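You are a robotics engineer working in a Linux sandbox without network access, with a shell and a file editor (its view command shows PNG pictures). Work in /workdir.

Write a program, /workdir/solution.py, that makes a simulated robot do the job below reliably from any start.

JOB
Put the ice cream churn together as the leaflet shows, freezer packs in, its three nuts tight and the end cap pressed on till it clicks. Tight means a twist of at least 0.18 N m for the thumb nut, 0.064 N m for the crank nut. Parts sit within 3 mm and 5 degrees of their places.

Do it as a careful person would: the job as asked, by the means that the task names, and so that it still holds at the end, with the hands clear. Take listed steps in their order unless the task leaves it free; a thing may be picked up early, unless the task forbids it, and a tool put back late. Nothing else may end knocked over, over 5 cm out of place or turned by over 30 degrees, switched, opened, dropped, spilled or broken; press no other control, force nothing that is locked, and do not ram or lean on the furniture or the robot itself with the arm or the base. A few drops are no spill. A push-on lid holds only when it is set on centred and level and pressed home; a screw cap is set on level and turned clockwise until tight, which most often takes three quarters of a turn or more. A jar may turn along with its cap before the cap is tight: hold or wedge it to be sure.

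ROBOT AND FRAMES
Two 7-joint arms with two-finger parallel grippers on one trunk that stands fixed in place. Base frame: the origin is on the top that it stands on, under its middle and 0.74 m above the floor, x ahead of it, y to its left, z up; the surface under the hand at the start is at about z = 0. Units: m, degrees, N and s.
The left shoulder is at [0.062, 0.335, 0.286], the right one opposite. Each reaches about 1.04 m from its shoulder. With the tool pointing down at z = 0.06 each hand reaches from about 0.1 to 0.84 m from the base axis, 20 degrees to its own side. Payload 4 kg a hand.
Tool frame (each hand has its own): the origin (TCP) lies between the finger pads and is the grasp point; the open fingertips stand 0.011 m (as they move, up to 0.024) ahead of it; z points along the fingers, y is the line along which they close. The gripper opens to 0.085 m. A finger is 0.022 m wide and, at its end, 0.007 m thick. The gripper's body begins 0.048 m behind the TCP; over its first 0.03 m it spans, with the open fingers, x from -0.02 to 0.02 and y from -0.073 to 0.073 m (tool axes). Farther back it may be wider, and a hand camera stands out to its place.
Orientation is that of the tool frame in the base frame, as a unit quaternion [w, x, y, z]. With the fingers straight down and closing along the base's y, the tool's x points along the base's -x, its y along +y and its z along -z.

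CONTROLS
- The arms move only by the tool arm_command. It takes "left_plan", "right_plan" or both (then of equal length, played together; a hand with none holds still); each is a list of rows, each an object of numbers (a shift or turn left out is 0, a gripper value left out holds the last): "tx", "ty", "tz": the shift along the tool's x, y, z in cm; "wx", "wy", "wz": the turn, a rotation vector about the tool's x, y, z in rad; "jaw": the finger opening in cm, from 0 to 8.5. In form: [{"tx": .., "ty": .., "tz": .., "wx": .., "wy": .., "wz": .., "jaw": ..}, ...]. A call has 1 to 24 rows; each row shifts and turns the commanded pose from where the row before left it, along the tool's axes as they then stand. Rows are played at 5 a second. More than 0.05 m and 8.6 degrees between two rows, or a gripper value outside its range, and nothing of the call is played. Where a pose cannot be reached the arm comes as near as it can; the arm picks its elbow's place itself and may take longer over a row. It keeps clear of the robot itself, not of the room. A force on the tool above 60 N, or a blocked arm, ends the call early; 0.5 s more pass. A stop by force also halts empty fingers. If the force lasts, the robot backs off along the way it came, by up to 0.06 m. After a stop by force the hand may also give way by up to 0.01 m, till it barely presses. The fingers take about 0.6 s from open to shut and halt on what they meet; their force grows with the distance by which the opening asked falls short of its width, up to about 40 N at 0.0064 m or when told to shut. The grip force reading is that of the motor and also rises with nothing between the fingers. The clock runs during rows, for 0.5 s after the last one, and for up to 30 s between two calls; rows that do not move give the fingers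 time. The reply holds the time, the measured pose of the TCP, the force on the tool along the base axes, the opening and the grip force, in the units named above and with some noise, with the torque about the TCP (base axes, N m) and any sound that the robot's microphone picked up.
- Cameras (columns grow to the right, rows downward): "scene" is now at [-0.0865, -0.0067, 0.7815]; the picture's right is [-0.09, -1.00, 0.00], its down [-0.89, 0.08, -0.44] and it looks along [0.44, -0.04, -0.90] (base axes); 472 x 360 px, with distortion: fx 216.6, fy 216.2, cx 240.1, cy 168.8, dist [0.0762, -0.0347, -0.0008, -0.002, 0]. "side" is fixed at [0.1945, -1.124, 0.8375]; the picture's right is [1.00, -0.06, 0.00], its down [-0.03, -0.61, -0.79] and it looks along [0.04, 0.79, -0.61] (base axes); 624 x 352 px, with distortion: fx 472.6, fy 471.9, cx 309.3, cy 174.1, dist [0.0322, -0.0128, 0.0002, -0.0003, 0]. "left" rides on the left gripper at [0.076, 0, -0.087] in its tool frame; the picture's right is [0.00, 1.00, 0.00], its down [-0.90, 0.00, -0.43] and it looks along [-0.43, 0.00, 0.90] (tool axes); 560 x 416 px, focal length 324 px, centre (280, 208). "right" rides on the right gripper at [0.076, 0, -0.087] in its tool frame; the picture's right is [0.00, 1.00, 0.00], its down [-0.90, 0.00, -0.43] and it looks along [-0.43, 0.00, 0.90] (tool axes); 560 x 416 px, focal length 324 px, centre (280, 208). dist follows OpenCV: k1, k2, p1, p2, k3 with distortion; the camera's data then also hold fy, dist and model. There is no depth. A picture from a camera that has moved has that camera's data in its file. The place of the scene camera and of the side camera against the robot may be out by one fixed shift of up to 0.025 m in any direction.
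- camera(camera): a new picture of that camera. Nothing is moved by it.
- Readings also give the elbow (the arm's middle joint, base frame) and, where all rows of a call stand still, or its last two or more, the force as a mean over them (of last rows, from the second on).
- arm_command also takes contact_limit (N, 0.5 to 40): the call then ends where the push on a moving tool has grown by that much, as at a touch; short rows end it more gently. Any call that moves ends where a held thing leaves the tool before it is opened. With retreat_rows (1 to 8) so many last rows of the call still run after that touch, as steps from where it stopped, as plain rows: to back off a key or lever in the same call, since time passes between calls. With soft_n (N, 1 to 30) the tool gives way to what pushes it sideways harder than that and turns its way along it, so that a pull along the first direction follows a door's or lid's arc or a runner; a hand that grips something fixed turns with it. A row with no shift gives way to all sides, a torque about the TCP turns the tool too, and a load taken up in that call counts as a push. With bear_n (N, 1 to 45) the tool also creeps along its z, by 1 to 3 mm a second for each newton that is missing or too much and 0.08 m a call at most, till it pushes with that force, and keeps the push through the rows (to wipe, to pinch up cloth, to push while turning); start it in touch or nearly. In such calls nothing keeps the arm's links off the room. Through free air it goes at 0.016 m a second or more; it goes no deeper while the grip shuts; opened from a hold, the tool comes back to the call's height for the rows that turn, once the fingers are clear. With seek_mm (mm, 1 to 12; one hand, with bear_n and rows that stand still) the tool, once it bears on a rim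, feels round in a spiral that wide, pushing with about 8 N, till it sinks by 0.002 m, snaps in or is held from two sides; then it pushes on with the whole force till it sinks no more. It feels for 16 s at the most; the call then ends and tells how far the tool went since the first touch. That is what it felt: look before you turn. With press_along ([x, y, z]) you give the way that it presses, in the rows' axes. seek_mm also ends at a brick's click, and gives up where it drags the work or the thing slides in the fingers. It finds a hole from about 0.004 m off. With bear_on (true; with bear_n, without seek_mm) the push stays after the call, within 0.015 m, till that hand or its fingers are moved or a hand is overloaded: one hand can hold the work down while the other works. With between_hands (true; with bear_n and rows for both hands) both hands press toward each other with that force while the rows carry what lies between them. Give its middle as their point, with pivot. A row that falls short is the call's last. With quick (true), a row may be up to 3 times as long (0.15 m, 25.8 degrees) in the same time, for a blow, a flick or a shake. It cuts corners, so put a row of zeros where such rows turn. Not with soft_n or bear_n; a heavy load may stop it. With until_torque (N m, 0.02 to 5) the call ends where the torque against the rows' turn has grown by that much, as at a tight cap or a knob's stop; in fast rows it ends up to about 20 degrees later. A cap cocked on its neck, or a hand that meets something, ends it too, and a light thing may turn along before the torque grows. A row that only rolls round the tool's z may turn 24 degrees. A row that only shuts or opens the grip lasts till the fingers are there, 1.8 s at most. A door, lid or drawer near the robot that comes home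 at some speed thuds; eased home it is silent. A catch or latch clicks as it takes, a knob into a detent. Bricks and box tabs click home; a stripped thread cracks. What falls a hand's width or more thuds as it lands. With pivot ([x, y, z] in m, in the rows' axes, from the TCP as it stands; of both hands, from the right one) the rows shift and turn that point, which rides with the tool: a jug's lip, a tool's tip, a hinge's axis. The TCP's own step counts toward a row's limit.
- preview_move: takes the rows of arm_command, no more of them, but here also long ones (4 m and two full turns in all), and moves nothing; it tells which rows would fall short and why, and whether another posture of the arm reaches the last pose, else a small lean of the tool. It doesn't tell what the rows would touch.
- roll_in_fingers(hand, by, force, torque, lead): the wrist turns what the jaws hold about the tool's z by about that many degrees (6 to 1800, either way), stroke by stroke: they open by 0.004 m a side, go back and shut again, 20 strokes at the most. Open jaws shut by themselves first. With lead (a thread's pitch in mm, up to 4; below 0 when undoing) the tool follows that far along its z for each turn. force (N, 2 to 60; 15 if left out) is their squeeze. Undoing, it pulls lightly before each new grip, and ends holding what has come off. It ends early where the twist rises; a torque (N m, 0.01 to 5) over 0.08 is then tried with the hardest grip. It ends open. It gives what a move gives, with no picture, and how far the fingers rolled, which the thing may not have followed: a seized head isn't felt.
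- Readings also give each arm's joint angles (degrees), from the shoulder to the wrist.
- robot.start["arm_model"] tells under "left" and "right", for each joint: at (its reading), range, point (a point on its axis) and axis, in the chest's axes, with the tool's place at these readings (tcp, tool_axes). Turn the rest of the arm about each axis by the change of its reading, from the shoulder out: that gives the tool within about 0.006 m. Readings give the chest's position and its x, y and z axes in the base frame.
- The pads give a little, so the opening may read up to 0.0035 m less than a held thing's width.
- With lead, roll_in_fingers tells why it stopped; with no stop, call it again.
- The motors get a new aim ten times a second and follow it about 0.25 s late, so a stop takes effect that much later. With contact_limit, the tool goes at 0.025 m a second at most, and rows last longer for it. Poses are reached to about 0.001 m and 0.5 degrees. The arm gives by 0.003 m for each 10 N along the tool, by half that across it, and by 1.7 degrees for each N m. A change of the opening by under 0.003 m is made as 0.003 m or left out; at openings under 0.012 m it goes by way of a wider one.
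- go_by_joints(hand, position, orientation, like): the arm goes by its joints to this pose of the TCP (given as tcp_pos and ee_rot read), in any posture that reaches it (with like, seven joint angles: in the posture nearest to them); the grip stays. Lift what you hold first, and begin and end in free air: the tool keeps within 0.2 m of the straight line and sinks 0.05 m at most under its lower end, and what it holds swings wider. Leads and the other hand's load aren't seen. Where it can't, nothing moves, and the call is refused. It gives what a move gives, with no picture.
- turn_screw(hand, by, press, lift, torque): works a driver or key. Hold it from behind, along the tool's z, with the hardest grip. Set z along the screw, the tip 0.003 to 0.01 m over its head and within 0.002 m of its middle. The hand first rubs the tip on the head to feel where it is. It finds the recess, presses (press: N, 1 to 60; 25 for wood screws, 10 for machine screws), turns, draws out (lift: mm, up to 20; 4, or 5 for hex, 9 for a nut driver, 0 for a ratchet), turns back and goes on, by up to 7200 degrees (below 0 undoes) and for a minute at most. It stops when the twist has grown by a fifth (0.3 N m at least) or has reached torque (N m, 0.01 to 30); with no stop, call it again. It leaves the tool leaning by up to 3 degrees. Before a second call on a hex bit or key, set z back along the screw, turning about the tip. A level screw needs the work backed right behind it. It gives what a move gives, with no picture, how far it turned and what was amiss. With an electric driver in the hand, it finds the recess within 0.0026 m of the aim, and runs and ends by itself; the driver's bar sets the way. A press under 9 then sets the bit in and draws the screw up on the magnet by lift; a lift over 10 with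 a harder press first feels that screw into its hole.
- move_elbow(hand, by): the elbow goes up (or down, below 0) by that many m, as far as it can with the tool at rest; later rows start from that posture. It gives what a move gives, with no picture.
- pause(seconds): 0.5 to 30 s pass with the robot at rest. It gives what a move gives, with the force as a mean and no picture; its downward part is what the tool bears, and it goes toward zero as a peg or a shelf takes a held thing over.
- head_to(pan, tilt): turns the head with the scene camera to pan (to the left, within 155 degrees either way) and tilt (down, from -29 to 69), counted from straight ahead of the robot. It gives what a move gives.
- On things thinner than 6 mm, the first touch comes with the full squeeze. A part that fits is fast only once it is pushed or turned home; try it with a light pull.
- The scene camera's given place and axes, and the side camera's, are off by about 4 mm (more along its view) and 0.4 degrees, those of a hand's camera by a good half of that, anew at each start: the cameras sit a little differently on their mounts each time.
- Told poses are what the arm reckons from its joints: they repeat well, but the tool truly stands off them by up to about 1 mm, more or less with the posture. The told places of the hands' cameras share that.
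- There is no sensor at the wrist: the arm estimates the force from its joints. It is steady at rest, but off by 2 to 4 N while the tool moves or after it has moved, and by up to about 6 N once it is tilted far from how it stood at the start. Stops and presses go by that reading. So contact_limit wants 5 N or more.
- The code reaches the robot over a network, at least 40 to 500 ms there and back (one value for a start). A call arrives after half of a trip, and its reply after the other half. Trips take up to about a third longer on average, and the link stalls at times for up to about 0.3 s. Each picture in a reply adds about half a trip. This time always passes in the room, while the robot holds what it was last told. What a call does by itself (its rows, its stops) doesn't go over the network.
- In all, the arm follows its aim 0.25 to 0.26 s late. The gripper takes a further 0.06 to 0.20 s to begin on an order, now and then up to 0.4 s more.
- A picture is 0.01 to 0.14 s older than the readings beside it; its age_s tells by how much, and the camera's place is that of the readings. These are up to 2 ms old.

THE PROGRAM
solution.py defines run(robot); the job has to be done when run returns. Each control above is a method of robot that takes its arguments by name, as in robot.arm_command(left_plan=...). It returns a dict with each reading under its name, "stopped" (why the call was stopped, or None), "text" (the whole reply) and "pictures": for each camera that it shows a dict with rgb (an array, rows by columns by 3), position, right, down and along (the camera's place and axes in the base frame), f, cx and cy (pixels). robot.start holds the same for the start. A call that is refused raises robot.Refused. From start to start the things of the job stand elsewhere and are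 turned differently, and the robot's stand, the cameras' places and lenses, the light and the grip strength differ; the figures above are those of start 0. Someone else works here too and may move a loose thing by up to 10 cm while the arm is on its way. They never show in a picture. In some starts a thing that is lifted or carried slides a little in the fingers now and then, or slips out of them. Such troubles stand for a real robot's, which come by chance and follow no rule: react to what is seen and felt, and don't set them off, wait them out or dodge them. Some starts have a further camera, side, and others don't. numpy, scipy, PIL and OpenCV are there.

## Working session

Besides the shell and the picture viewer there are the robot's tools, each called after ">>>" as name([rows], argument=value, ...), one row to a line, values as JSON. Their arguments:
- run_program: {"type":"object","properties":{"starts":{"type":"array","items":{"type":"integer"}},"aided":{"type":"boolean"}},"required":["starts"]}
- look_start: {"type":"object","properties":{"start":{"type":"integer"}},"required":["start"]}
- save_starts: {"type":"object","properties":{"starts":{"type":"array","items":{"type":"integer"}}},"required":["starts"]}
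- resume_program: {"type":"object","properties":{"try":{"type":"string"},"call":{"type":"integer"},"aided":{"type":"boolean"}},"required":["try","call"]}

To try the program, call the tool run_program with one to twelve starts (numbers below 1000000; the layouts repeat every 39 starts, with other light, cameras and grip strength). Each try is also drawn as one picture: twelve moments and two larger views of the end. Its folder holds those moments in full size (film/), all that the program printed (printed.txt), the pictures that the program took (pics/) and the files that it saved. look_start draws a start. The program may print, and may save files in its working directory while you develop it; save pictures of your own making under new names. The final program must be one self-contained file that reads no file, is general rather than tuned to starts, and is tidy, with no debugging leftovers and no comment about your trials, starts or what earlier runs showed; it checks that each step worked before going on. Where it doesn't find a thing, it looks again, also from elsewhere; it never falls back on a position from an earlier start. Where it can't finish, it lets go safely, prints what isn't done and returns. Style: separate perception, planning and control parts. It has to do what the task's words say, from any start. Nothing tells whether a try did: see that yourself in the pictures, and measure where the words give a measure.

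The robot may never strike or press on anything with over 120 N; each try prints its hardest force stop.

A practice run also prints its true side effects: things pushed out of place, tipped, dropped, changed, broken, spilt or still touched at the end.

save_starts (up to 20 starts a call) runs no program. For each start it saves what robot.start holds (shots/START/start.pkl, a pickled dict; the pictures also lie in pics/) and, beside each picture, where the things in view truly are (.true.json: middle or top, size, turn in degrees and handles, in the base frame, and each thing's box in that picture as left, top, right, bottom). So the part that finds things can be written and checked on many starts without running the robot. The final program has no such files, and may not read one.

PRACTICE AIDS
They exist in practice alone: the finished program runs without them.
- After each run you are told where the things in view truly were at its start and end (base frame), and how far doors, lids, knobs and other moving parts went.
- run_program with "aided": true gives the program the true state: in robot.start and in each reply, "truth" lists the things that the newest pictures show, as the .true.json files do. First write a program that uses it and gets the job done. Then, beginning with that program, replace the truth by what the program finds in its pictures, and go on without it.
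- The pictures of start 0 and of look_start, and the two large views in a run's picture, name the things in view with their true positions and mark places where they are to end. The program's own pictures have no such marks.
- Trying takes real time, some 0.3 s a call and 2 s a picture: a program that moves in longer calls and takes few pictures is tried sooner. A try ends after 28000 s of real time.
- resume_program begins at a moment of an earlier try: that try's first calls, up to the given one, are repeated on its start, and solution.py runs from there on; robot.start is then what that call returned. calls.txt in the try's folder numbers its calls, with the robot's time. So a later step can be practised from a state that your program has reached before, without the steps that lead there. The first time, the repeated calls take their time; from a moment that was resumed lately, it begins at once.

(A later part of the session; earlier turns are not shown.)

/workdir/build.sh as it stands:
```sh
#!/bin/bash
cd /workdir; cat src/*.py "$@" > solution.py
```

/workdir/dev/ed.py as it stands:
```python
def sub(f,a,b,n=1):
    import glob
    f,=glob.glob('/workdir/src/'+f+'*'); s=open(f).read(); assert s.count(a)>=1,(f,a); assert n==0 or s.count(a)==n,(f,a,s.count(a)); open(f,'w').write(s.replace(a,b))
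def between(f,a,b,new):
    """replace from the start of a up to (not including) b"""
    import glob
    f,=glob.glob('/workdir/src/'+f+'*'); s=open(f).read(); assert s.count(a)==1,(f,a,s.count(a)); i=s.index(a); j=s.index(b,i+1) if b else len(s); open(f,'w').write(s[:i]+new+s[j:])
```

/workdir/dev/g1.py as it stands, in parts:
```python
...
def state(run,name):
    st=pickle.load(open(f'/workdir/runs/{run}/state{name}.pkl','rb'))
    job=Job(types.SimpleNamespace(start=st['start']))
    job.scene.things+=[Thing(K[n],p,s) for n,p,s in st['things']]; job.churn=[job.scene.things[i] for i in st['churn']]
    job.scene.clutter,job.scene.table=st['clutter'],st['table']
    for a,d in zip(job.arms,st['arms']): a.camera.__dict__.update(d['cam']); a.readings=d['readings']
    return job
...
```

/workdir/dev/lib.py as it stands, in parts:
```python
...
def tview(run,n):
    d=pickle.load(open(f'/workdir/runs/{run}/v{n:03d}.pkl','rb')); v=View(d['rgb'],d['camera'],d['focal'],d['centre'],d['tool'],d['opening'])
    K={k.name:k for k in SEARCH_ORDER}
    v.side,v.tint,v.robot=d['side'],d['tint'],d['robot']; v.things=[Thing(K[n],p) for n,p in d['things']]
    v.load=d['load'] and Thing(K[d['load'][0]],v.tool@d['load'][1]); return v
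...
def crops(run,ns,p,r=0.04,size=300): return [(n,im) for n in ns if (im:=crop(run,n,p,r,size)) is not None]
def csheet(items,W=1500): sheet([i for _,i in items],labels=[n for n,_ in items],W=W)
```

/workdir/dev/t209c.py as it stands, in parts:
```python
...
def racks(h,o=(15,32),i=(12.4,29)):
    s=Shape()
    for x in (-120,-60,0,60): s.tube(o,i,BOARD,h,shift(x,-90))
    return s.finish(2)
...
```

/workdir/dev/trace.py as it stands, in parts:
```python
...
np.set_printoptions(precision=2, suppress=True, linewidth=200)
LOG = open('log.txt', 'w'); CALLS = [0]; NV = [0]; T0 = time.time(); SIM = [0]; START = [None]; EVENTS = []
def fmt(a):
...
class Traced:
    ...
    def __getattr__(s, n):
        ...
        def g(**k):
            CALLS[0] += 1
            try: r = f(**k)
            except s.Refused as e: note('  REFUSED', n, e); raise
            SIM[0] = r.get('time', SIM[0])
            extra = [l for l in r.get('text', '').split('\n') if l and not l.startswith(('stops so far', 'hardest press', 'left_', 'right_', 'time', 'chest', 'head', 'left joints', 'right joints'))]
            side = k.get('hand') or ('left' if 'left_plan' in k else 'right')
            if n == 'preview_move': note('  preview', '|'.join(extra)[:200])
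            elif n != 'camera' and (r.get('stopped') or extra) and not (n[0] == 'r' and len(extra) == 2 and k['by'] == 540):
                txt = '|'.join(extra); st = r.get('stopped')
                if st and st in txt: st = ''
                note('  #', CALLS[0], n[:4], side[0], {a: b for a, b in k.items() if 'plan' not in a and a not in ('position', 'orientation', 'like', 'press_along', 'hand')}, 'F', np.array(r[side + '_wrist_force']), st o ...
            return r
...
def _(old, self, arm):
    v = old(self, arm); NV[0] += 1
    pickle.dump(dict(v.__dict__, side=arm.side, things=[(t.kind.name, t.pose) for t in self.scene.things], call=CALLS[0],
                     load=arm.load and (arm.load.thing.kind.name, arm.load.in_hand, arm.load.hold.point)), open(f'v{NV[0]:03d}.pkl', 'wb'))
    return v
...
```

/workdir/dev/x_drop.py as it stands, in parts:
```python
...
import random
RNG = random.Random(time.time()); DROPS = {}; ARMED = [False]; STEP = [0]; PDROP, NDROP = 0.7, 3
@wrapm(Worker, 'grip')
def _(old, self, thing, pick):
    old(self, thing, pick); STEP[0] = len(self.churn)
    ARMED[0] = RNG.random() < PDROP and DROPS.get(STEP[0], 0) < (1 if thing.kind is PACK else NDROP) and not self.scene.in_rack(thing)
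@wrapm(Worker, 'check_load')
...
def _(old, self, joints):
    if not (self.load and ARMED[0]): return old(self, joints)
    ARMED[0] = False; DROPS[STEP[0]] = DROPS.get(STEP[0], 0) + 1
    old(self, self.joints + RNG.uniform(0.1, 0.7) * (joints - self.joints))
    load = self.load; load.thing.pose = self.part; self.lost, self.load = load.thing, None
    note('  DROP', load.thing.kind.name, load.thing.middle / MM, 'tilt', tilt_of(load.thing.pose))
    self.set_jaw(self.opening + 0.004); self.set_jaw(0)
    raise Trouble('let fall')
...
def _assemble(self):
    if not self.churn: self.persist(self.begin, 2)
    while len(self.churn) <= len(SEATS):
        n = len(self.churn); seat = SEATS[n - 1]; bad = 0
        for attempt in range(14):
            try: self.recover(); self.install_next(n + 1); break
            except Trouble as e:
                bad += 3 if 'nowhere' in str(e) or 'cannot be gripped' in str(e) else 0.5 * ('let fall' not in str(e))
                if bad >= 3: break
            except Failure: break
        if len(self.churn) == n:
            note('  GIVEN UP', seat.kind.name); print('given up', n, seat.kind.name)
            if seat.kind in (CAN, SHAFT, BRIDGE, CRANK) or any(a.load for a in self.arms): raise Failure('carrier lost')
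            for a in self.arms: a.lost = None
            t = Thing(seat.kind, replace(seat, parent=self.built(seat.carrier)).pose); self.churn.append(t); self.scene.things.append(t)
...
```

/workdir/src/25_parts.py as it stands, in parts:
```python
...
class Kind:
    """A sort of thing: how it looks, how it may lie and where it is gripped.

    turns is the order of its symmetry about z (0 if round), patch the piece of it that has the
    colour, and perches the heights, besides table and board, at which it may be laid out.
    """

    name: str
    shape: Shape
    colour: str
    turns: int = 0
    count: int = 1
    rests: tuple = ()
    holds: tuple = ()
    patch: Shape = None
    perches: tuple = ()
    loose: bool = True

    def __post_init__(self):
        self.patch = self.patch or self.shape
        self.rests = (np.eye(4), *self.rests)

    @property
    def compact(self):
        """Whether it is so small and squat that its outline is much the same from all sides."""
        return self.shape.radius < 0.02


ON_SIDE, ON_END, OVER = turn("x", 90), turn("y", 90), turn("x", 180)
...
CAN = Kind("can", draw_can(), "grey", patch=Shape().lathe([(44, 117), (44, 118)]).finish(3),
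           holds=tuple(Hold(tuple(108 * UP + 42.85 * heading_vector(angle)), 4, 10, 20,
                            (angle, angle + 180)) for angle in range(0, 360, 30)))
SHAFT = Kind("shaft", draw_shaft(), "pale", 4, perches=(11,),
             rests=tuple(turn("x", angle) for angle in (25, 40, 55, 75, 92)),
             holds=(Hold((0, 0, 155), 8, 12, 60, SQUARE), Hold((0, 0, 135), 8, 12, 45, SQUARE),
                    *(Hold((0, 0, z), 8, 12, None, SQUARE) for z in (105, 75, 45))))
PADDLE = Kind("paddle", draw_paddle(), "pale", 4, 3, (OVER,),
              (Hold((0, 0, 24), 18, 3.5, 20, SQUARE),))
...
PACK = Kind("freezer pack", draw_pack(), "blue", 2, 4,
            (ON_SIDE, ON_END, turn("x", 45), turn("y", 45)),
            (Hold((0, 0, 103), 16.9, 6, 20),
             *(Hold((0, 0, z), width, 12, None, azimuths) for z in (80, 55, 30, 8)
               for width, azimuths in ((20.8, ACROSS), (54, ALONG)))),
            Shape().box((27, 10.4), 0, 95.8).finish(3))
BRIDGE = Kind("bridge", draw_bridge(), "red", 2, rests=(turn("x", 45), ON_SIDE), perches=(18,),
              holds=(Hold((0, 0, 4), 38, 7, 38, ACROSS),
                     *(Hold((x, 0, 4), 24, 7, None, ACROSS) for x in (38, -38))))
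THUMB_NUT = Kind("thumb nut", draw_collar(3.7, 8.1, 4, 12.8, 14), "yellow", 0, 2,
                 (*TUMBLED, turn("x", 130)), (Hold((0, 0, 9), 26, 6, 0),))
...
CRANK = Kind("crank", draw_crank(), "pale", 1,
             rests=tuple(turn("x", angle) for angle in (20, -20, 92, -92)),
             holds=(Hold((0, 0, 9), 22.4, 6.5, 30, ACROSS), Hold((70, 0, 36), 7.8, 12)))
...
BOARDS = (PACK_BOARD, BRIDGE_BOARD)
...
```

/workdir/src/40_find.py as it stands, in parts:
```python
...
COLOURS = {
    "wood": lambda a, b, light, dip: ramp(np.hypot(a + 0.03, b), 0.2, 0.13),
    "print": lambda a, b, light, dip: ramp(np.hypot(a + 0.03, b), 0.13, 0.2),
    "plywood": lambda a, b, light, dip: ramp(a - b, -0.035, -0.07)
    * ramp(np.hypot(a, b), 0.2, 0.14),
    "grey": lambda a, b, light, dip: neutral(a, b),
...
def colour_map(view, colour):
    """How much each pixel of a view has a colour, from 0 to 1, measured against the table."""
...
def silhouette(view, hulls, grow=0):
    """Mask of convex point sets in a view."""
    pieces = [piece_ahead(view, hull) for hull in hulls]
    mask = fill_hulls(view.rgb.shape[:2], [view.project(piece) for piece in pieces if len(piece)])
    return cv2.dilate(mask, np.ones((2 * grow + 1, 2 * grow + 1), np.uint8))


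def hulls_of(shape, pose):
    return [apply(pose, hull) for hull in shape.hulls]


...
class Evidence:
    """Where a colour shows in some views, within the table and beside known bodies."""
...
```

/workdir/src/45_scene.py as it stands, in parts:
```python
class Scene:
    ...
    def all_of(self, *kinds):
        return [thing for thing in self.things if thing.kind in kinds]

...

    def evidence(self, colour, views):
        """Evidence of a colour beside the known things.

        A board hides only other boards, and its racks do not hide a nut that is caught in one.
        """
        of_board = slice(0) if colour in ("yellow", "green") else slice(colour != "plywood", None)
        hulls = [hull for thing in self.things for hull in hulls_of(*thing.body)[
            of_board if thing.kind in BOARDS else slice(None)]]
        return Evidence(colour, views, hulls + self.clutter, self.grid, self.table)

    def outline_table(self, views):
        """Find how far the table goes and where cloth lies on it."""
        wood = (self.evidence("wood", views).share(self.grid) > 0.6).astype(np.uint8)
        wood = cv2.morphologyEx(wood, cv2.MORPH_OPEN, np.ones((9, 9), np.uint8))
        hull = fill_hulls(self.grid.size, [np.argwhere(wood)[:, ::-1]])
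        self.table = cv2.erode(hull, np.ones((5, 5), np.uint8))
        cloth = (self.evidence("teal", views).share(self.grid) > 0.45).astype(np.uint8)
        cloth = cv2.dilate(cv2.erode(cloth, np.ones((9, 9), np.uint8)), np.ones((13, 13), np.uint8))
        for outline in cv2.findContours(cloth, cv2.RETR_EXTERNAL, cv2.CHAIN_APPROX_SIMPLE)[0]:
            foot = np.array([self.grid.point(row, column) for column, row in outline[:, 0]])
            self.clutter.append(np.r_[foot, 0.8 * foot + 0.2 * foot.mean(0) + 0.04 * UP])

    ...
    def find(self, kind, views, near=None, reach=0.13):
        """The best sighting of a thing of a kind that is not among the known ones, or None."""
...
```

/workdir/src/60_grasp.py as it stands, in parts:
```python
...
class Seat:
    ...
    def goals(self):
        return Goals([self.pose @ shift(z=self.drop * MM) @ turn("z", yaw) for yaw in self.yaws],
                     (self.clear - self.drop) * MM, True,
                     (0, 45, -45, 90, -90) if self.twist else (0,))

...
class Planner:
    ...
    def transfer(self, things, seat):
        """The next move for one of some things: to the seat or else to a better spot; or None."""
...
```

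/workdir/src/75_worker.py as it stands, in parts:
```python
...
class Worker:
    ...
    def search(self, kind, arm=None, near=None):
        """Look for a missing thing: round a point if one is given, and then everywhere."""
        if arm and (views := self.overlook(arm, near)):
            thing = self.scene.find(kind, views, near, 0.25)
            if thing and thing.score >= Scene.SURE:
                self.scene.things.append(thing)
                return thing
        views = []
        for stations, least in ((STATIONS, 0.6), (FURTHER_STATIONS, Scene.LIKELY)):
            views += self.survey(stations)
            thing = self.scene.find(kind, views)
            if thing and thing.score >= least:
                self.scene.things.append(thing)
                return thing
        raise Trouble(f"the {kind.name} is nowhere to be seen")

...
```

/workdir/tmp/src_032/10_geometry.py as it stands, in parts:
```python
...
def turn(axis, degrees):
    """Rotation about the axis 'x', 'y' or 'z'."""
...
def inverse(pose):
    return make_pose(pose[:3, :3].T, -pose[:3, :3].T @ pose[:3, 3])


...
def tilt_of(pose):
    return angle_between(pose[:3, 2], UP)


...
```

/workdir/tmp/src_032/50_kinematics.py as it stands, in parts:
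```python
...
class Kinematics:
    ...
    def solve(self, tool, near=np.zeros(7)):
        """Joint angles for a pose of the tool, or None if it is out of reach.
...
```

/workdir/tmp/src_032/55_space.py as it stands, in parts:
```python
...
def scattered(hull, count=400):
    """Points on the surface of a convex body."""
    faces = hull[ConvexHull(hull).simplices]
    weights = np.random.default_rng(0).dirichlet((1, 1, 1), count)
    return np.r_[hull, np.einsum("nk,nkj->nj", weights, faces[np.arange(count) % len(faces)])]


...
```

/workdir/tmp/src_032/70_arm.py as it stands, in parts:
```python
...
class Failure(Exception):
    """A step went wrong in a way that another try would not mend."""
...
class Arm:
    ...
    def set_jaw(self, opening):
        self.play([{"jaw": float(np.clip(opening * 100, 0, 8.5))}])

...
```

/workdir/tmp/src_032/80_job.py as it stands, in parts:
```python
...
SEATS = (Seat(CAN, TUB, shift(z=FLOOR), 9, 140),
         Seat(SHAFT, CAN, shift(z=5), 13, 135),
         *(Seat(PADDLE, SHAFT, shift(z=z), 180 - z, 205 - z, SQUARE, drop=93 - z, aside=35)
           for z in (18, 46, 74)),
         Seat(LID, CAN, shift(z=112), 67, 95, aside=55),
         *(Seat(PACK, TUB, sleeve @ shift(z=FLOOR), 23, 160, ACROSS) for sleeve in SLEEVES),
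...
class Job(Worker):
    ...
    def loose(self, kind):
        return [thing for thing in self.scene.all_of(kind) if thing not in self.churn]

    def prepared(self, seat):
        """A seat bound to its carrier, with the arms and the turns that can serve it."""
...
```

```bash
cd /workdir/dev; export OMP_NUM_THREADS=1 OPENBLAS_NUM_THREADS=1; cat > t1.py <<'E'
from lib import *
run='033_start209'
csheet(crops(run,range(68,73),[0.374,-0.428,0.03],0.09,330)+crops(run,range(20,25),[0.35,0.6,0.01],0.22,330),W=1350)
E
python t1.py
```

```text
(no output)
```

View /workdir/tmp/m.png

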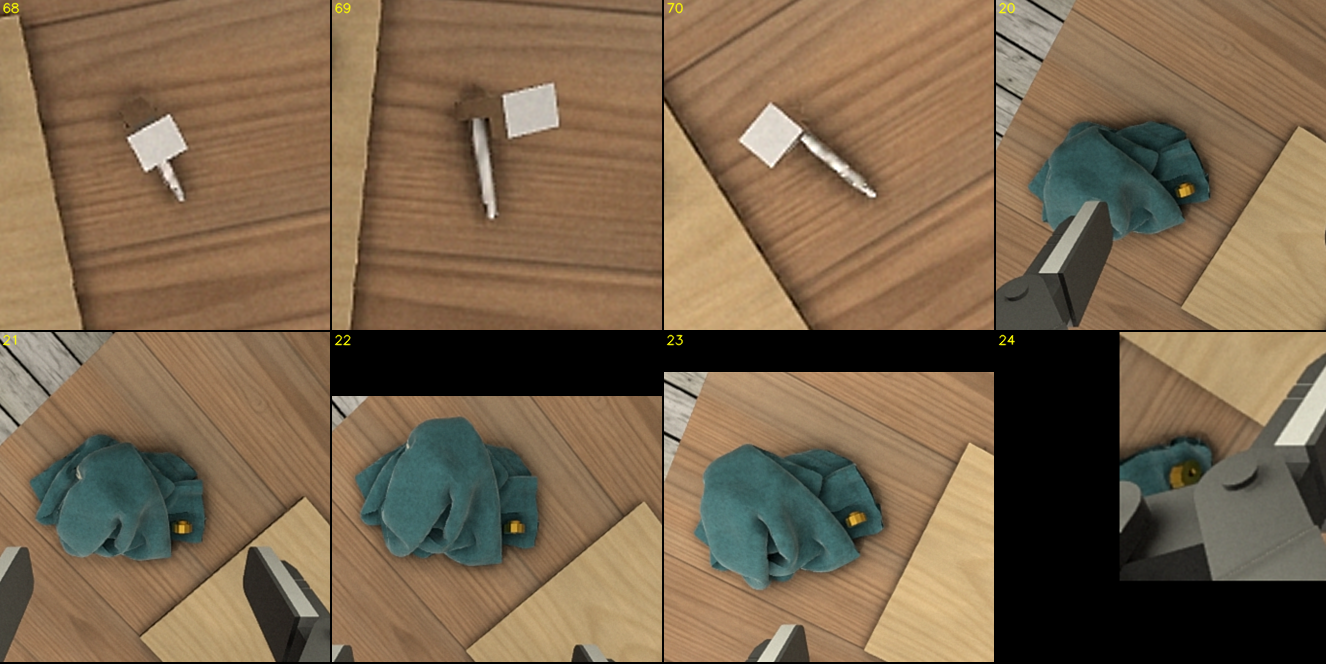

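```bash
cd /workdir/dev; export OMP_NUM_THREADS=1 OPENBLAS_NUM_THREADS=1; grep -n "clutter" ../src/*.py; cat > t1.py <<'E'
from g1 import *
# how much do the colours answer to cloth, racks and tub?
import collections
acc=collections.defaultdict(list)
for run in sorted(glob.glob('/workdir/runs/03[012]_*'))[::2]:
    run=run.split('/')[-1]; job=state(run,'01'); sc=job.scene
    tot=collections.defaultdict(lambda:np.zeros(2))
    for n in range(1,13):
        v=tview(run,n); v.tint=job.arms[v.side=='right'].camera.tint
        m=cv2.erode(silhouette(v,sc.clutter),np.ones((15,15),np.uint8))>silhouette(v,v.robot+[h for t in sc.things for h in hulls_of(*t.body)],3)
        if m.sum()>500:
            for c in COLOURS: tot[c]+=colour_map(v,c)[m].sum(),m.sum()
    for c in tot: acc[c].append(tot[c][0]/tot[c][1])
for c in acc: print(c,np.round(np.percentile(acc[c],[50,100]),3))
E
python t1.py
```

```text
../src/45_scene.py:10:        self.things, self.clutter, self.ghosts = [], [], []
../src/45_scene.py:56:        return Evidence(colour, views, hulls + self.clutter, self.grid, self.table)
../src/45_scene.py:68:            self.clutter.append(np.r_[foot, 0.8 * foot + 0.2 * foot.mean(0) + 0.04 * UP])
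../src/55_space.py:53:        groups = [*fixtures, *map(scattered, scene.clutter)]
wood [0.015 0.029]
print [0.985 0.996]
plywood [0.002 0.005]
grey [0.029 0.037]
pale [0.018 0.024]
black [0.007 0.01 ]
brown [0. 0.]
red [0. 0.]
yellow [0. 0.]
green [0.001 0.008]
blue [0.002 0.007]
teal [0.965 0.983]
```

```bash
cd /workdir/dev; export OMP_NUM_THREADS=1 OPENBLAS_NUM_THREADS=1; cat > e1.py <<'E'
from ed import *
between('45','    def evidence(self, colour, views):','    def outline_table','''    def evidence(self, colour, views):
        """Evidence of a colour beside the known things; a board hides only other boards.

        Vivid colours are told even on the cloth and in the racks.
        """
        hulls = [hull for thing in self.things if thing.kind not in BOARDS
                 for hull in hulls_of(*thing.body)]
        if colour not in ("red", "yellow", "green", "blue"):
            hulls += self.clutter + [hull for board in self.all_of(*BOARDS)
                                     for hull in hulls_of(*board.body)[colour != "plywood":]]
        return Evidence(colour, views, hulls, self.grid, self.table)

''')
sub('45','self.things, self.clutter, self.ghosts = [], [], []','self.things, self.clutter, self.ghosts, self.dents = [], [], [], []')
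sub('45','''    @property
    def wall(self):''','''    def admit(self, thing):
        """Add a stray thing; should it lie on the cloth, a hand may dent that to take it."""
        self.things.append(thing)
        self.dents.append(thing.middle)
        return thing

    @property
    def wall(self):''')
sub('55','''        groups = [*fixtures, *map(scattered, scene.clutter)]
''','''        cloths = [scattered(hull) for hull in scene.clutter]
        for dent in scene.dents:
            cloths = [cloth[np.hypot(*(cloth - dent).T[:2]) > 0.06] for cloth in cloths]
        groups = [*fixtures, *cloths]
''')
sub('75','''                self.scene.things.append(thing)
                return thing
''','''                return self.scene.admit(thing)
''',2)
sub('25','''rests=tuple(turn("x", angle) for angle in (20, -20, 92, -92)),''','''rests=(*(turn("x", angle) for angle in (20, -20, 92, -92)), ON_END),''')
E
python e1.py; cat > t1.py <<'E'
from g1 import *
run='033_start209'
for st,ns,kind,near,k in (('13r',range(20,24),THUMB_NUT,[.355,.575,0],12),('15',range(68,71),CRANK,[.325,-.405,0],14)):
    job=state(run,st); sc=job.scene
    for t in job.loose(kind): sc.things.remove(t)
    views=[tview(run,n) for n in ns]
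    f=sc.find(kind,views,np.array(near),0.25); print(f and (f.middle*1000,tilt_of(f.pose),f.score))
    if f:
        sc.admit(f); t=job.planner.transfer([f],job.prepared(SEATS[k])); print(t and (t.pick.arm.side,t.pick.pitch,t.cost,t.goal[:3,3],t.goals.final))
        if t:
            K_=t.pick.arm.kinematics; print(K_.solve(t.pick.tool),K_.solve(t.goal@inverse(t.pick.in_hand)))
E
python t1.py; cat ../src/50_kinematics.py
```

```text
(array([341.6614, 558.718 ,  15.6056]), np.float64(94.32699753963233), np.float64(0.6872212696174886))
('left', -105, np.float64(8.29958209659974), array([0.3544, 0.4454, 0.0208]), False)
[-40.1627  40.0125   0.     110.0682  -3.0744  40.447   -8.2939] [-26.6353  37.6276   0.     117.0095  -9.6632  39.4819 -16.1205]
(array([ 374.0611, -428.2648,   42.4488]), np.float64(96.8394604539609), np.float64(0.7033685384933801))
('right', -105, np.float64(8.25847438469956), array([ 0.3939, -0.5013,  0.0783]), False)
[-10.5767  28.8408  -0.     114.7561   5.4902  43.7753  24.7585] [-29.2025  35.5164  -0.     103.0223  -4.0463  56.164   -9.7284]


# ======================================================================================
# Planning: postures of the arms
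# ======================================================================================

def pointing(heading, pitch=0.0):
    """Tool axes with the camera side toward heading; pitch swings the fingers to that side."""
    return turn("z", heading) @ turn("y", -pitch) @ turn("x", 180)


class Kinematics:
    """An arm whose seven joints turn about z, y, z, y, z, y and z of the link before them."""

    AXES = "zyzyzyz"
    MARGIN = np.array([6, 6, 6, 4, 6, 4, 10])

    def __init__(self, model, chest):
        points = np.r_[np.array(model["point"])[1::2], [model["tcp"]]] + chest
        self.shoulder = points[0]
        self.lengths = np.linalg.norm(np.diff(points, axis=0), axis=1)
        self.low, self.high = np.array(model["range"]).T + [self.MARGIN, -self.MARGIN]
        frame, self.signs = np.eye(4), []
        for name, axis, angle in zip(self.AXES, model["axis"], model["at"]):
            self.signs.append(np.sign(frame[:3, "xyz".index(name)] @ axis))
            frame = frame @ turn(name, self.signs[-1] * angle)
        self.flange = inverse(frame) @ make_pose(np.array(model["tool_axes"]).T, 0)

    def forward(self, joints):
        """The elbow, the wrist and the tool's pose."""
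        frame, points = shift(*self.shoulder), []
        for index, (name, angle) in enumerate(zip(self.AXES, joints * np.array(self.signs))):
            frame = frame @ turn(name, angle)
            if name == "y":
                frame = frame @ shift(z=self.lengths[index // 2])
                points.append(frame[:3, 3])
        return points[0], points[1], frame @ self.flange

    def solve(self, tool, near=np.zeros(7)):
        """Joint angles for a pose of the tool, or None if it is out of reach.

        The elbow is up, and the wrist is turned the way that is nearer to a given posture.
        """
        upper, fore, hand = self.lengths
        reach = tool[:3, 3] - hand * tool[:3, 2] - self.shoulder
        distance = np.linalg.norm(reach)
        if not 0.25 < distance < upper + fore - 0.02 or np.hypot(*reach[:2]) < 0.07:
            return None
        bend = np.arccos((distance ** 2 - upper ** 2 - fore ** 2) / (2 * upper * fore))
        lean = np.arccos(reach[2] / distance) - np.arctan2(fore * np.sin(bend),
                                                           upper + fore * np.cos(bend))
        swivel, lean, bend = bearing(reach), np.degrees(lean), np.degrees(bend)
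        wrist = inverse(turn("z", swivel) @ turn("y", lean + bend)) @ tool @ self.flange.T
        twist = near[4] * self.signs[4]
        twist += wrap(bearing(wrist[:2, 2]) - twist, 180)
        wrist = turn("z", -twist) @ wrist
        nod = bearing(wrist[[2, 0], 2])
        roll = bearing((turn("y", -nod) @ wrist)[:2, 0])
        joints = np.array([swivel, lean, 0, bend, twist, nod, roll]) * self.signs
        fits = (joints > self.low).all() and (joints < self.high).all()
        return joints if fits and abs(swivel) < 130 else None

    def strain(self, joints):
        """A cost that grows near the limits of the joints."""
        margin = np.minimum(joints - self.low, self.high - joints)
        return (np.maximum(1 - margin / [20, 20, 20, 12, 20, 20, 50], 0) ** 2).sum()

    def hulls(self, joints, opening):
        """Convex pieces of the whole arm: base, upper arm, forearm and those of the hand."""
        elbow, wrist, tool = self.forward(joints)
        chain = [self.shoulder * [1, 1, 0], self.shoulder, elbow, wrist]
        links = [rod(a, b + 0.04 * unit(b - a), radius, 22)
                 for a, b, radius in zip(chain, chain[1:], (BASE_RADIUS, LINK_RADIUS, LINK_RADIUS))]
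        return links + [apply(tool, hull) for hull in hand_hulls(opening)]
```

```bash
cd /workdir; python - <<'E'
s=open('dev/trace.py').read()
s=s.replace("SIM[0] = r.get('time', SIM[0])\n","SIM[0] = r.get('time', SIM[0]); TRUTH[0] = r.get('truth')\n").replace("EVENTS = []","EVENTS = []; TRUTH = [None]").replace("call=CALLS[0],\n                     load=","call=CALLS[0], truth=TRUTH[0],\n                     load=")
open('dev/trace.py','w').write(s)
s=open('dev/x_drop.py').read()
s=s.replace("self.set_jaw(self.opening + 0.004); self.set_jaw(0)","self.set_jaw(self.opening + 0.005)").replace("PDROP, NDROP = 0.7, 3","PDROP, NDROP = 0.75, 2").replace("(1 if thing.kind is PACK else NDROP)","(1 if thing.kind in (PACK, PADDLE, CAN, SHAFT, BRIDGE) else NDROP)")
s=s.replace("if seat.kind in (CAN, SHAFT, BRIDGE, CRANK) or any(a.load for a in self.arms): raise Failure('carrier lost')","if seat.kind in (CAN, SHAFT, BRIDGE, CRANK) or any(a.load for a in self.arms): raise Failure('carrier lost')")
open('dev/x_drop.py','w').write(s)
E
./build.sh dev/trace.py dev/x_drop.py; python -c "import solution"
```

```text
(no output)
```

>>> run_program(starts=[235,236,240,242,246,250], aided=true)

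```text
start 235: the program ran to its end; ended at 198 s after 112 calls; force stops 0; side effects: none; picture: runs/034_start235/film.png
truly, at the start (base frame, m): churn tub middle [0.278, 0.102, 0.084], turned -89.0 degrees; cream can middle [0.466, 0.427, 0.067], turned 151.0 degrees; dasher shaft middle [0.462, 0.3, 0.101], turned -90.0 degrees; paddle middle [0.24, -0.16, 0.022], turned -45.0 degrees; paddle middle [0.34, -0.16, 0.022], turned -45.0 degrees; paddle middle [0.44, -0.16, 0.022], turned -45.0 degrees; can lid middle [0.28, 0.41, 0.019], turned -90.0 degrees; freezer pack middle [0.22, 0.3, 0.063], turned -90.0 degrees; freezer pack middle [0.28, 0.3, 0.063], turned -90.0 degrees; freezer pack middle [0.34, 0.3, 0.063], turned -90.0 degrees; freezer pack middle [0.327, 0.492, 0.063], turned -166.0 degrees; bridge middle [0.34, -0.065, 0.022], turned 0.0 degrees; bushing middle [0.225, -0.235, 0.017], turned -90.0 degrees; crank middle [0.312, -0.326, 0.038], turned -22.0 degrees; crank grip middle [0.469, -0.286, 0.031], turned -90.0 degrees; thumb nut middle [0.09, 0.441, 0.007], turned 93.0 degrees
truly, at the end (base frame, m): churn tub middle [0.278, 0.102, 0.084], turned -89.0 degrees; cream can middle [0.475, 0.129, 0.044], turned 4.0 degrees; dasher shaft middle [0.462, 0.3, 0.101], turned -90.0 degrees; paddle middle [0.24, -0.16, 0.022], turned -45.0 degrees; paddle middle [0.34, -0.16, 0.022], turned -45.0 degrees; paddle middle [0.44, -0.16, 0.022], turned -45.0 degrees; can lid middle [0.28, 0.41, 0.019], turned -90.0 degrees; freezer pack middle [0.22, 0.3, 0.063], turned -90.0 degrees; freezer pack middle [0.28, 0.3, 0.063], turned -90.0 degrees; freezer pack middle [0.34, 0.3, 0.063], turned -90.0 degrees; freezer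 pack middle [0.327, 0.492, 0.063], turned -166.0 degrees; bridge middle [0.34, -0.065, 0.022], turned 0.0 degrees; bushing middle [0.225, -0.235, 0.017], turned -90.0 degrees; crank middle [0.312, -0.326, 0.038], turned -22.0 degrees; crank grip middle [0.469, -0.286, 0.031], turned -90.0 degrees; thumb nut middle [0.09, 0.441, 0.007], turned 93.0 degrees
given up 1 can
Stopped, because carrier lost. Not fitted: can, shaft, paddle, paddle, paddle, lid, freezer pack, freezer pack, freezer pack, freezer pack, bridge, thumb nut, thumb nut, bushing, crank, crank grip, crank nut, end cap.
3 troubles

start 236: the program ran to its end; ended at 208 s after 111 calls; force stops 0; side effects: ch can on the floor; picture: runs/034_start236/film.png
truly, at the start (base frame, m): churn tub middle [0.28, -0.034, 0.084], turned -12.0 degrees; cream can middle [0.424, 0.351, 0.067], turned -93.0 degrees; dasher shaft middle [0.462, 0.15, 0.101], turned -90.0 degrees; paddle middle [0.24, -0.31, 0.022], turned -45.0 degrees; paddle middle [0.388, -0.347, 0.022], turned -1.0 degrees; paddle middle [0.484, -0.306, 0.022], turned 100.0 degrees; can lid middle [0.28, 0.26, 0.019], turned -90.0 degrees; freezer pack middle [0.22, 0.15, 0.063], turned -90.0 degrees; freezer pack middle [0.28, 0.15, 0.063], turned -90.0 degrees; freezer pack middle [0.485, 0.213, 0.063], turned -161.0 degrees; freezer pack middle [0.384, 0.225, 0.063], turned 72.0 degrees; bridge middle [0.34, -0.215, 0.022], turned 0.0 degrees; bushing middle [0.225, -0.385, 0.017], turned -90.0 degrees; crank middle [0.385, -0.453, 0.04], turned -72.0 degrees; crank grip middle [0.466, -0.382, 0.031], turned 92.0 degrees; thumb nut middle [0.135, 0.213, 0.007], turned -95.0 degrees
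truly, at the end (base frame, m): churn tub middle [0.28, -0.034, 0.084], turned -12.0 degrees; cream can middle [0.329, 2.002, -0.696], turned 56.0 degrees; dasher shaft middle [0.462, 0.15, 0.101], turned -90.0 degrees; paddle middle [0.24, -0.31, 0.022], turned -45.0 degrees; paddle middle [0.388, -0.347, 0.022], turned -1.0 degrees; paddle middle [0.484, -0.306, 0.022], turned 100.0 degrees; can lid middle [0.28, 0.26, 0.019], turned -90.0 degrees; freezer pack middle [0.22, 0.15, 0.063], turned -90.0 degrees; freezer pack middle [0.28, 0.15, 0.063], turned -90.0 degrees; freezer pack middle [0.485, 0.213, 0.063], turned -161.0 degrees; freezer pack middle [0.327, 0.244, 0.032], turned 72.0 degrees; bridge middle [0.34, -0.215, 0.022], turned 0.0 degrees; bushing middle [0.225, -0.385, 0.017], turned -90.0 degrees; crank middle [0.385, -0.453, 0.04], turned -72.0 degrees; crank grip middle [0.466, -0.382, 0.031], turned 92.0 degrees; thumb nut middle [0.135, 0.213, 0.007], turned -95.0 degrees
given up 1 can
Stopped, because carrier lost. Not fitted: can, shaft, paddle, paddle, paddle, lid, freezer pack, freezer pack, freezer pack, freezer pack, bridge, thumb nut, thumb nut, bushing, crank, crank grip, crank nut, end cap.
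3 troubles

start 240: the program ran to its end; ended at 1655 s after 793 calls; force stops 0; side effects: ch ice1 was dropped, not set down; ch can was dropped, not set down; ch crank was dropped, not set down; picture: runs/034_start240/film.png
truly, at the start (base frame, m): churn tub middle [0.3, -0.136, 0.084], turned -89.0 degrees; cream can middle [0.478, 0.22, 0.067], turned -165.0 degrees; dasher shaft middle [0.462, 0.05, 0.101], turned -90.0 degrees; paddle middle [0.217, -0.418, 0.022], turned -44.0 degrees; paddle middle [0.317, -0.416, 0.022], turned -44.0 degrees; paddle middle [0.417, -0.413, 0.022], turned -44.0 degrees; can lid middle [0.212, 0.152, 0.019], turned -14.0 degrees; freezer pack middle [0.22, 0.05, 0.063], turned -90.0 degrees; freezer pack middle [0.447, -0.038, 0.055], turned -22.0 degrees; freezer pack middle [0.331, 0.152, 0.063], turned -159.0 degrees; freezer pack middle [0.37, 0.257, 0.063], turned -49.0 degrees; bridge middle [0.315, -0.321, 0.022], turned 1.0 degrees; bushing middle [0.502, -0.531, 0.009], turned 170.0 degrees; crank middle [0.296, -0.549, 0.04], turned -69.0 degrees; crank grip middle [0.36, -0.569, 0.031], turned 31.0 degrees; thumb nut middle [0.041, 0.183, 0.007], turned 159.0 degrees
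truly, at the end (base frame, m): churn tub middle [0.3, -0.135, 0.084], turned -89.0 degrees; cream can middle [0.3, -0.135, 0.071], turned -178.0 degrees; dasher shaft middle [0.3, -0.135, 0.107], turned -105.0 degrees; paddle middle [0.3, -0.135, 0.105], turned -15.0 degrees; paddle middle [0.3, -0.136, 0.077], turned -15.0 degrees; paddle middle [0.299, -0.136, 0.049], turned -16.0 degrees; can lid middle [0.348, -0.022, 0.039], turned -151.0 degrees; freezer pack middle [0.345, -0.179, 0.067], turned -134.0 degrees; freezer pack middle [0.343, -0.091, 0.067], turned -44.0 degrees; freezer pack middle [0.255, -0.091, 0.067], turned -134.0 degrees; freezer pack middle [0.256, -0.18, 0.067], turned -44.0 degrees; bridge middle [0.301, -0.135, 0.153], turned 91.0 degrees; bushing middle [0.3, -0.136, 0.158], turned -30.0 degrees; crank middle [0.325, -0.242, 0.01], turned -163.0 degrees; crank grip middle [0.36, -0.569, 0.031], turned 31.0 degrees; thumb nut middle [0.301, -0.239, 0.169], turned -81.0 degrees
given up 6 lid
given up 15 crank
Stopped, because carrier lost. Not fitted: crank, crank grip, crank nut, end cap.
21 troubles

start 242: the program ran to its end; ended at 2235 s after 848 calls; force stops 0; side effects: ch ice3 is still touched; ch dasher was dropped, not set down; ch ice1 was dropped, not set down; ch ice3 was dropped, not set down; ch can was dropped, not set down; picture: runs/034_start242/film.png
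truly, at the start (base frame, m): churn tub middle [0.322, -0.04, 0.084], turned 2.0 degrees; cream can middle [0.41, 0.308, 0.067], turned 29.0 degrees; dasher shaft middle [0.464, 0.16, 0.101], turned -90.0 degrees; paddle middle [0.229, -0.291, 0.022], turned -49.0 degrees; paddle middle [0.329, -0.298, 0.022], turned -49.0 degrees; paddle middle [0.444, -0.355, 0.022], turned -171.0 degrees; can lid middle [0.08, 0.191, 0.011], turned -91.0 degrees; freezer pack middle [0.222, 0.159, 0.063], turned -90.0 degrees; freezer pack middle [0.282, 0.159, 0.063], turned -90.0 degrees; freezer pack middle [0.342, 0.159, 0.063], turned -90.0 degrees; freezer pack middle [0.464, 0.212, 0.063], turned 16.0 degrees; bridge middle [0.336, -0.203, 0.022], turned -4.0 degrees; bushing middle [0.215, -0.438, 0.017], turned -178.0 degrees; crank middle [0.302, -0.383, 0.04], turned -4.0 degrees; crank grip middle [0.475, -0.262, 0.031], turned -154.0 degrees; thumb nut middle [0.202, 0.335, 0.015], turned -14.0 degrees
truly, at the end (base frame, m): churn tub middle [0.323, -0.041, 0.084], turned 1.0 degrees; cream can middle [0.323, -0.041, 0.071], turned -18.0 degrees; dasher shaft middle [0.323, -0.041, 0.107], turned 62.0 degrees; paddle middle [0.323, -0.041, 0.105], turned -28.0 degrees; paddle middle [0.323, -0.041, 0.077], turned -29.0 degrees; paddle middle [0.323, -0.041, 0.049], turned -119.0 degrees; can lid middle [0.323, -0.041, 0.135], turned 167.0 degrees; freezer pack middle [0.28, -0.087, 0.067], turned -44.0 degrees; freezer pack middle [0.089, 0.171, 0.011], turned 19.0 degrees; freezer pack middle [0.368, -0.084, 0.067], turned -134.0 degrees; freezer pack middle [0.435, 0.039, 0.011], turned -18.0 degrees; bridge middle [0.336, -0.203, 0.022], turned -4.0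 degrees; bushing middle [0.215, -0.438, 0.017], turned -178.0 degrees; crank middle [0.302, -0.383, 0.04], turned -4.0 degrees; crank grip middle [0.475, -0.262, 0.031], turned -154.0 degrees; thumb nut middle [0.202, 0.335, 0.015], turned -14.0 degrees
given up 9 freezer pack
Stopped, because carrier lost. Not fitted: freezer pack, freezer pack, bridge, thumb nut, thumb nut, bushing, crank, crank grip, crank nut, end cap.
The hands are not clear, because the left arm has no free way.
26 troubles

start 246: the program ran to its end; ended at 1987 s after 890 calls; force stops 1, the hardest at 68 N; side effects: none; picture: runs/034_start246/film.png
truly, at the start (base frame, m): churn tub middle [0.293, 0.154, 0.084], turned -87.0 degrees; cream can middle [0.489, 0.528, 0.067], turned 11.0 degrees; dasher shaft middle [0.474, 0.358, 0.101], turned -88.0 degrees; paddle middle [0.207, -0.098, 0.022], turned 169.0 degrees; paddle middle [0.372, -0.131, 0.022], turned -14.0 degrees; paddle middle [0.48, -0.126, 0.022], turned -78.0 degrees; can lid middle [0.288, 0.462, 0.019], turned -88.0 degrees; freezer pack middle [0.232, 0.35, 0.063], turned -88.0 degrees; freezer pack middle [0.292, 0.352, 0.063], turned -88.0 degrees; freezer pack middle [0.439, 0.234, 0.055], turned 54.0 degrees; freezer pack middle [0.412, 0.356, 0.063], turned -88.0 degrees; bridge middle [0.34, -0.015, 0.022], turned 0.0 degrees; bushing middle [0.239, -0.2, 0.017], turned 38.0 degrees; crank middle [0.229, -0.251, 0.04], turned -174.0 degrees; crank grip middle [0.478, -0.213, 0.031], turned 87.0 degrees; thumb nut middle [0.043, 0.44, 0.007], turned 46.0 degrees
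truly, at the end (base frame, m): churn tub middle [0.293, 0.154, 0.084], turned -87.0 degrees; cream can middle [0.294, 0.153, 0.071], turned -46.0 degrees; dasher shaft middle [0.293, 0.153, 0.107], turned 34.0 degrees; paddle middle [0.239, 0.101, 0.128], turned 43.0 degrees; paddle middle [0.293, 0.153, 0.049], turned 33.0 degrees; paddle middle [0.294, 0.153, 0.077], turned -56.0 degrees; can lid middle [0.332, 0.197, 0.069], turned 139.0 degrees; freezer pack middle [0.069, 0.57, 0.027], turned -137.0 degrees; freezer pack middle [0.247, 0.195, 0.067], turned -132.0 degrees; freezer pack middle [0.34, 0.112, 0.067], turned 48.0 degrees; freezer pack middle [0.551, 0.638, 0.055], turned 40.0 degrees; bridge middle [0.34, -0.015, 0.022], turned 0.0 degrees; bushing middle [0.239, -0.2, 0.017], turned 38.0 degrees; crank middle [0.229, -0.251, 0.04], turned -174.0 degrees; crank grip middle [0.478, -0.213, 0.031], turned 87.0 degrees; thumb nut middle [0.043, 0.44, 0.007], turned 46.0 degrees
given up 4 paddle
given up 6 lid
given up 8 freezer pack
given up 10 freezer pack
Stopped, because carrier lost. Not fitted: freezer pack, bridge, thumb nut, thumb nut, bushing, crank, crank grip, crank nut, end cap.
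26 troubles

start 250: the program ran to its end; ended at 264 s after 112 calls; force stops 0; side effects: none; picture: runs/034_start250/film.png
truly, at the start (base frame, m): churn tub middle [0.275, 0.254, 0.084], turned 12.0 degrees; cream can middle [0.434, 0.548, 0.067], turned 73.0 degrees; dasher shaft middle [0.462, 0.45, 0.101], turned -90.0 degrees; paddle middle [0.181, -0.026, 0.021], turned -83.0 degrees; paddle middle [0.34, -0.01, 0.022], turned -45.0 degrees; paddle middle [0.489, -0.024, 0.022], turned -140.0 degrees; can lid middle [0.097, 0.472, 0.011], turned 15.0 degrees; freezer pack middle [0.22, 0.45, 0.063], turned -90.0 degrees; freezer pack middle [0.28, 0.45, 0.063], turned -90.0 degrees; freezer pack middle [0.34, 0.45, 0.063], turned -90.0 degrees; freezer pack middle [0.429, 0.657, 0.063], turned 89.0 degrees; bridge middle [0.34, 0.085, 0.022], turned 0.0 degrees; bushing middle [0.192, 0.102, 0.017], turned -19.0 degrees; crank middle [0.319, -0.097, 0.04], turned 0.0 degrees; crank grip middle [0.449, -0.112, 0.031], turned -61.0 degrees; thumb nut middle [0.18, 0.642, 0.009], turned 145.0 degrees
truly, at the end (base frame, m): churn tub middle [0.274, 0.254, 0.084], turned 12.0 degrees; cream can middle [0.419, 0.271, 0.044], turned -150.0 degrees; dasher shaft middle [0.462, 0.45, 0.101], turned -90.0 degrees; paddle middle [0.181, -0.026, 0.021], turned -83.0 degrees; paddle middle [0.34, -0.01, 0.022], turned -45.0 degrees; paddle middle [0.489, -0.024, 0.022], turned -140.0 degrees; can lid middle [0.097, 0.472, 0.011], turned 15.0 degrees; freezer pack middle [0.22, 0.45, 0.063], turned -90.0 degrees; freezer pack middle [0.28, 0.45, 0.063], turned -90.0 degrees; freezer pack middle [0.34, 0.45, 0.063], turned -90.0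 degrees; freezer pack middle [0.429, 0.657, 0.063], turned 89.0 degrees; bridge middle [0.34, 0.085, 0.022], turned 0.0 degrees; bushing middle [0.192, 0.102, 0.017], turned -19.0 degrees; crank middle [0.319, -0.097, 0.04], turned 0.0 degrees; crank grip middle [0.449, -0.112, 0.031], turned -61.0 degrees; thumb nut middle [0.18, 0.642, 0.009], turned 145.0 degrees
given up 1 can
Stopped, because carrier lost. Not fitted: can, shaft, paddle, paddle, paddle, lid, freezer pack, freezer pack, freezer pack, freezer pack, bridge, thumb nut, thumb nut, bushing, crank, crank grip, crank nut, end cap.
3 troubles
```

```bash
cd /workdir; for r in 235 236 250 240; do echo "---- $r"; grep -E 'DROP|TROUBLE|found|GIVEN' runs/034_start$r/log.txt | grep -v 'let fall' | cut -c1-130; done; echo; awk '/^== step 8/{p=1} p' runs/034_start242/log.txt | grep -vE 'refit|close|^==' | cut -c1-170
```

```text
---- 235
  DROP can [415.2 231.9 277.2] tilt 0.239
  TROUBLE 110 v45 the can is nowhere to be seen
  GIVEN UP can
  TROUBLE 110 v45 carrier lost
---- 236
  DROP can [434.0 247.0 277.8] tilt 0.12
  TROUBLE 109 v45 the can is nowhere to be seen
  GIVEN UP can
  TROUBLE 109 v45 carrier lost
---- 250
  DROP can [411.7 403.0 282.1] tilt 0.119
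  TROUBLE 110 v45 the can is nowhere to be seen
  GIVEN UP can
  TROUBLE 110 v45 carrier lost
---- 240
  DROP can [467.6 132.7 257.4] tilt 0.256
  found v17 can [466.4 124.6 67.0] tilt 0.00035 0.909
  DROP paddle [264.2 -370.9 210.8] tilt 0.671
  found v33 paddle [263.7 -370.1 22.0] tilt 2.67e-05 0.833
  DROP lid [282.0 -57.2 224.3] tilt 0.137
  found v70 lid [336.8 -38.1 12.0] tilt 3.21e-05 0.517
  TROUBLE 257 v70 the lid cannot be gripped where it lies
  GIVEN UP lid
  DROP freezer pack [419.5 -54.3 191.8] tilt 0.23
  found v78 freezer pack [426.8 -63.7 54.8] tilt 0.000165 0.668
  DROP thumb nut [363.0 144.3 107.7] tilt 0.25
  found v95 thumb nut [361.8 145.3 15.0] tilt 4.43e-05 0.876
  DROP thumb nut [384.1 -88.9 175.1] tilt 0.0657
  found v100 thumb nut [398.3 -82.1 7.0] tilt 4.44e-05 0.89
  DROP thumb nut [450.9 -2.5 174.3] tilt 142
  found v111 thumb nut [428.6 -33.2 7.0] tilt 3.32e-05 0.9
  DROP thumb nut [384.9 -37.7 126.7] tilt 0.37
  found v116 thumb nut [415.3 -2.5 8.2] tilt 11.8 0.802
  TROUBLE 507 v118 the thumb nut slipped out of the fingers
  found v122 thumb nut [513.0 132.4 7.0] tilt 3.42e-05 0.88
  DROP bushing [512.3 -454.9 74.0] tilt 0.0326
  found v131 bushing [517.2 -382.7 14.1] tilt 90.3 0.859
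  found v137 bushing [522.2 -418.3 9.0] tilt 9.39e-06 0.875
  DROP bushing [405.3 -194.3 203.5] tilt 0.123
  found v142 bushing [400.7 -196.4 9.0] tilt 6.42e-05 0.87
  DROP crank [383.3 -392.5 196.2] tilt 0.64
  found v151 crank [366.7 -385.3 40.0] tilt 7.43e-05 0.809
  DROP crank [373.8 -349.1 200.3] tilt 0.341
  found v156 crank [309.9 -250.2 14.8] tilt 85.8 0.683
  TROUBLE 690 v160 the right hand missed its grip
  found v174 crank [324.0 -240.6 8.4] tilt 93.9 0.756
  TROUBLE 736 v176 the crank is not where it was
  found v179 crank [323.2 -240.3 10.2] tilt 88.6 0.71
  TROUBLE 750 v181 the crank is not where it was
  found v184 crank [323.7 -240.2 9.8] tilt 89.1 0.599
  TROUBLE 764 v186 the crank is not where it was
  found v189 crank [330.8 -265.3 35.2] tilt 5.14 0.577
  TROUBLE 778 v191 the crank is not where it was
  found v194 crank [323.5 -240.4 10.1] tilt 89.6 0.503
  TROUBLE 792 v196 the crank is not where it was
  GIVEN UP crank
  TROUBLE 792 v196 carrier lost

  plan right [339.6 156.7 62.7] pitch 0 hold 0 cost 1.66 final 2.7s
  update v234 freezer pack False [0.0 0.0 0.0][0.0 0.0 0.0] tilt 0.000269 score 0.527
  update v235 freezer pack False [0.0 0.0 0.0][0.0 0.0 0.0] tilt 0.000269 score 0.527
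  TROUBLE 742 v235 the freezer pack is not where it was
  found v239 freezer pack [323.2 159.3 62.6] tilt 27.9 0.682
  plan left [463.2 211.8 62.8] pitch 0 hold 0 cost 2.23 final 1.8s
  update v240 freezer pack True [0.2 0.9 -0.0][-0.0 -0.0 -0.1] tilt 0.000209 score 0.718
  plan left [463.4 212.7 62.8] pitch 0 hold 0 cost 1.46 final 0.9s
  grip 760 w 16.8 [0.3 0.1 0.1][0.1 0.1 0.2]
  DROP freezer pack [465.9 164.1 247.2] tilt 0.229
  # 763 arm_ l {} F [-0.8 0.5 -1.5]  heard: thud
  TROUBLE 763 v240 let fall
  found v244 freezer pack [521.7 254.1 14.6] tilt 94 0.767
  plan right [323.2 159.3 62.6] pitch 0 hold 0 cost 6.17 final 1.4s
  update v245 freezer pack False [0.0 0.0 0.0][0.0 0.0 0.0] tilt 27.9 score 0.682
  update v246 freezer pack True [-2.0 0.5 -1.1][-0.3 2.4 -0.4] tilt 25.5 score 0.717
  plan right [323.3 160.2 62.6] pitch 0 hold 0 cost 4.73 final 1.1s
  grip 786 w 16.8 [-1.3 0.1 0.6][0.2 0.4 -0.0]
  inhand v247 [-0.7 0.0 -0.4][-0.3 1.4 0.2] sup 0.742 276
  # 795 arm_ r {'contact_limit': 7} F [-0.9 -0.7 0.5]  stopped in row 8 (right hand): the force on the tool changed by as much as was asked; the commanded pose now lies o
  lower True short -1.45 [0.5 0.3 -1.4][0.1 0.0 0.0]
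  measure v248 freezer pack [-0.0 0.5 0.2][0.2 0.4 0.1] sup 0.701 132
  plan left [521.7 254.1 14.6] pitch 60 hold 6 cost 13.4 to [550.0 440.0 -0.5] tilt 0 2.1s
  update v249 freezer pack True [0.6 -1.1 0.8][-0.6 -0.7 0.2] tilt 94.1 score 0.762
  plan left [522.1 253.1 15.3] pitch 60 hold 6 cost 12.2 to [550.0 440.0 -0.5] tilt 0 1.7s
  grip 806 w 54.1 [-0.4 0.1 -0.2][-0.1 -0.4 0.1]
  inhand v250 [0.5 -0.0 -0.1][0.4 0.1 -0.0] sup 0.592 379
  # 815 arm_ l {'contact_limit': 7} F [-2.4 0.8 0.9]  stopped in row 6 (left hand): the force on the tool changed by as much as was asked; the commanded pose now lies on 
  plan left [550.0 440.0 54.8] pitch 0 hold 0 cost 2.34 final 0.8s
  update v251 freezer pack True [-0.3 -0.9 0.0][-0.0 0.0 0.3] tilt 0.0001 score 0.68
  plan left [549.7 439.1 54.8] pitch 0 hold 0 cost 1.5 final 0.8s
  grip 826 w 16.8 [0.1 0.3 0.4][0.0 -0.0 0.3]
  DROP freezer pack [474.0 109.3 183.8] tilt 0.324
  # 829 arm_ l {} F [-0.5 0.0 -0.2]  heard: thud
  TROUBLE 829 v251 let fall
  found v255 freezer pack [433.7 38.7 10.2] tilt 90.1 0.734
  plan left [433.7 38.7 10.2] pitch -120 hold 4 cost 10.9 to [551.6 384.8 9.9] tilt 90 11.5s
  update v256 freezer pack True [0.9 -2.2 0.4][0.4 0.1 -0.2] tilt 90.4 score 0.811
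  update v257 freezer pack True [1.2 -1.5 0.5][0.3 0.2 -0.1] tilt 90.3 score 0.734
  plan left [434.8 37.2 10.5] pitch -120 hold 4 cost 11.3 to [529.7 491.4 10.0] tilt 90 10.4s
  grip 848 w 54.1 [0.8 0.6 0.4][-0.1 -0.1 0.0]
  TROUBLE 848 v257 the left arm has no free way
  TROUBLE 848 v257 the left arm has no free way
  TROUBLE 848 v257 the left arm has no free way
  TROUBLE 848 v257 the left arm has no free way
  TROUBLE 848 v257 the left arm has no free way
  TROUBLE 848 v257 the left arm has no free way
  GIVEN UP freezer pack
  TROUBLE 848 v257 carrier lost
  TROUBLE 848 v257 the left arm has no free way
  TROUBLE 848 v257 the left arm has no free way
  TROUBLE 848 v257 the left arm has no free way
```

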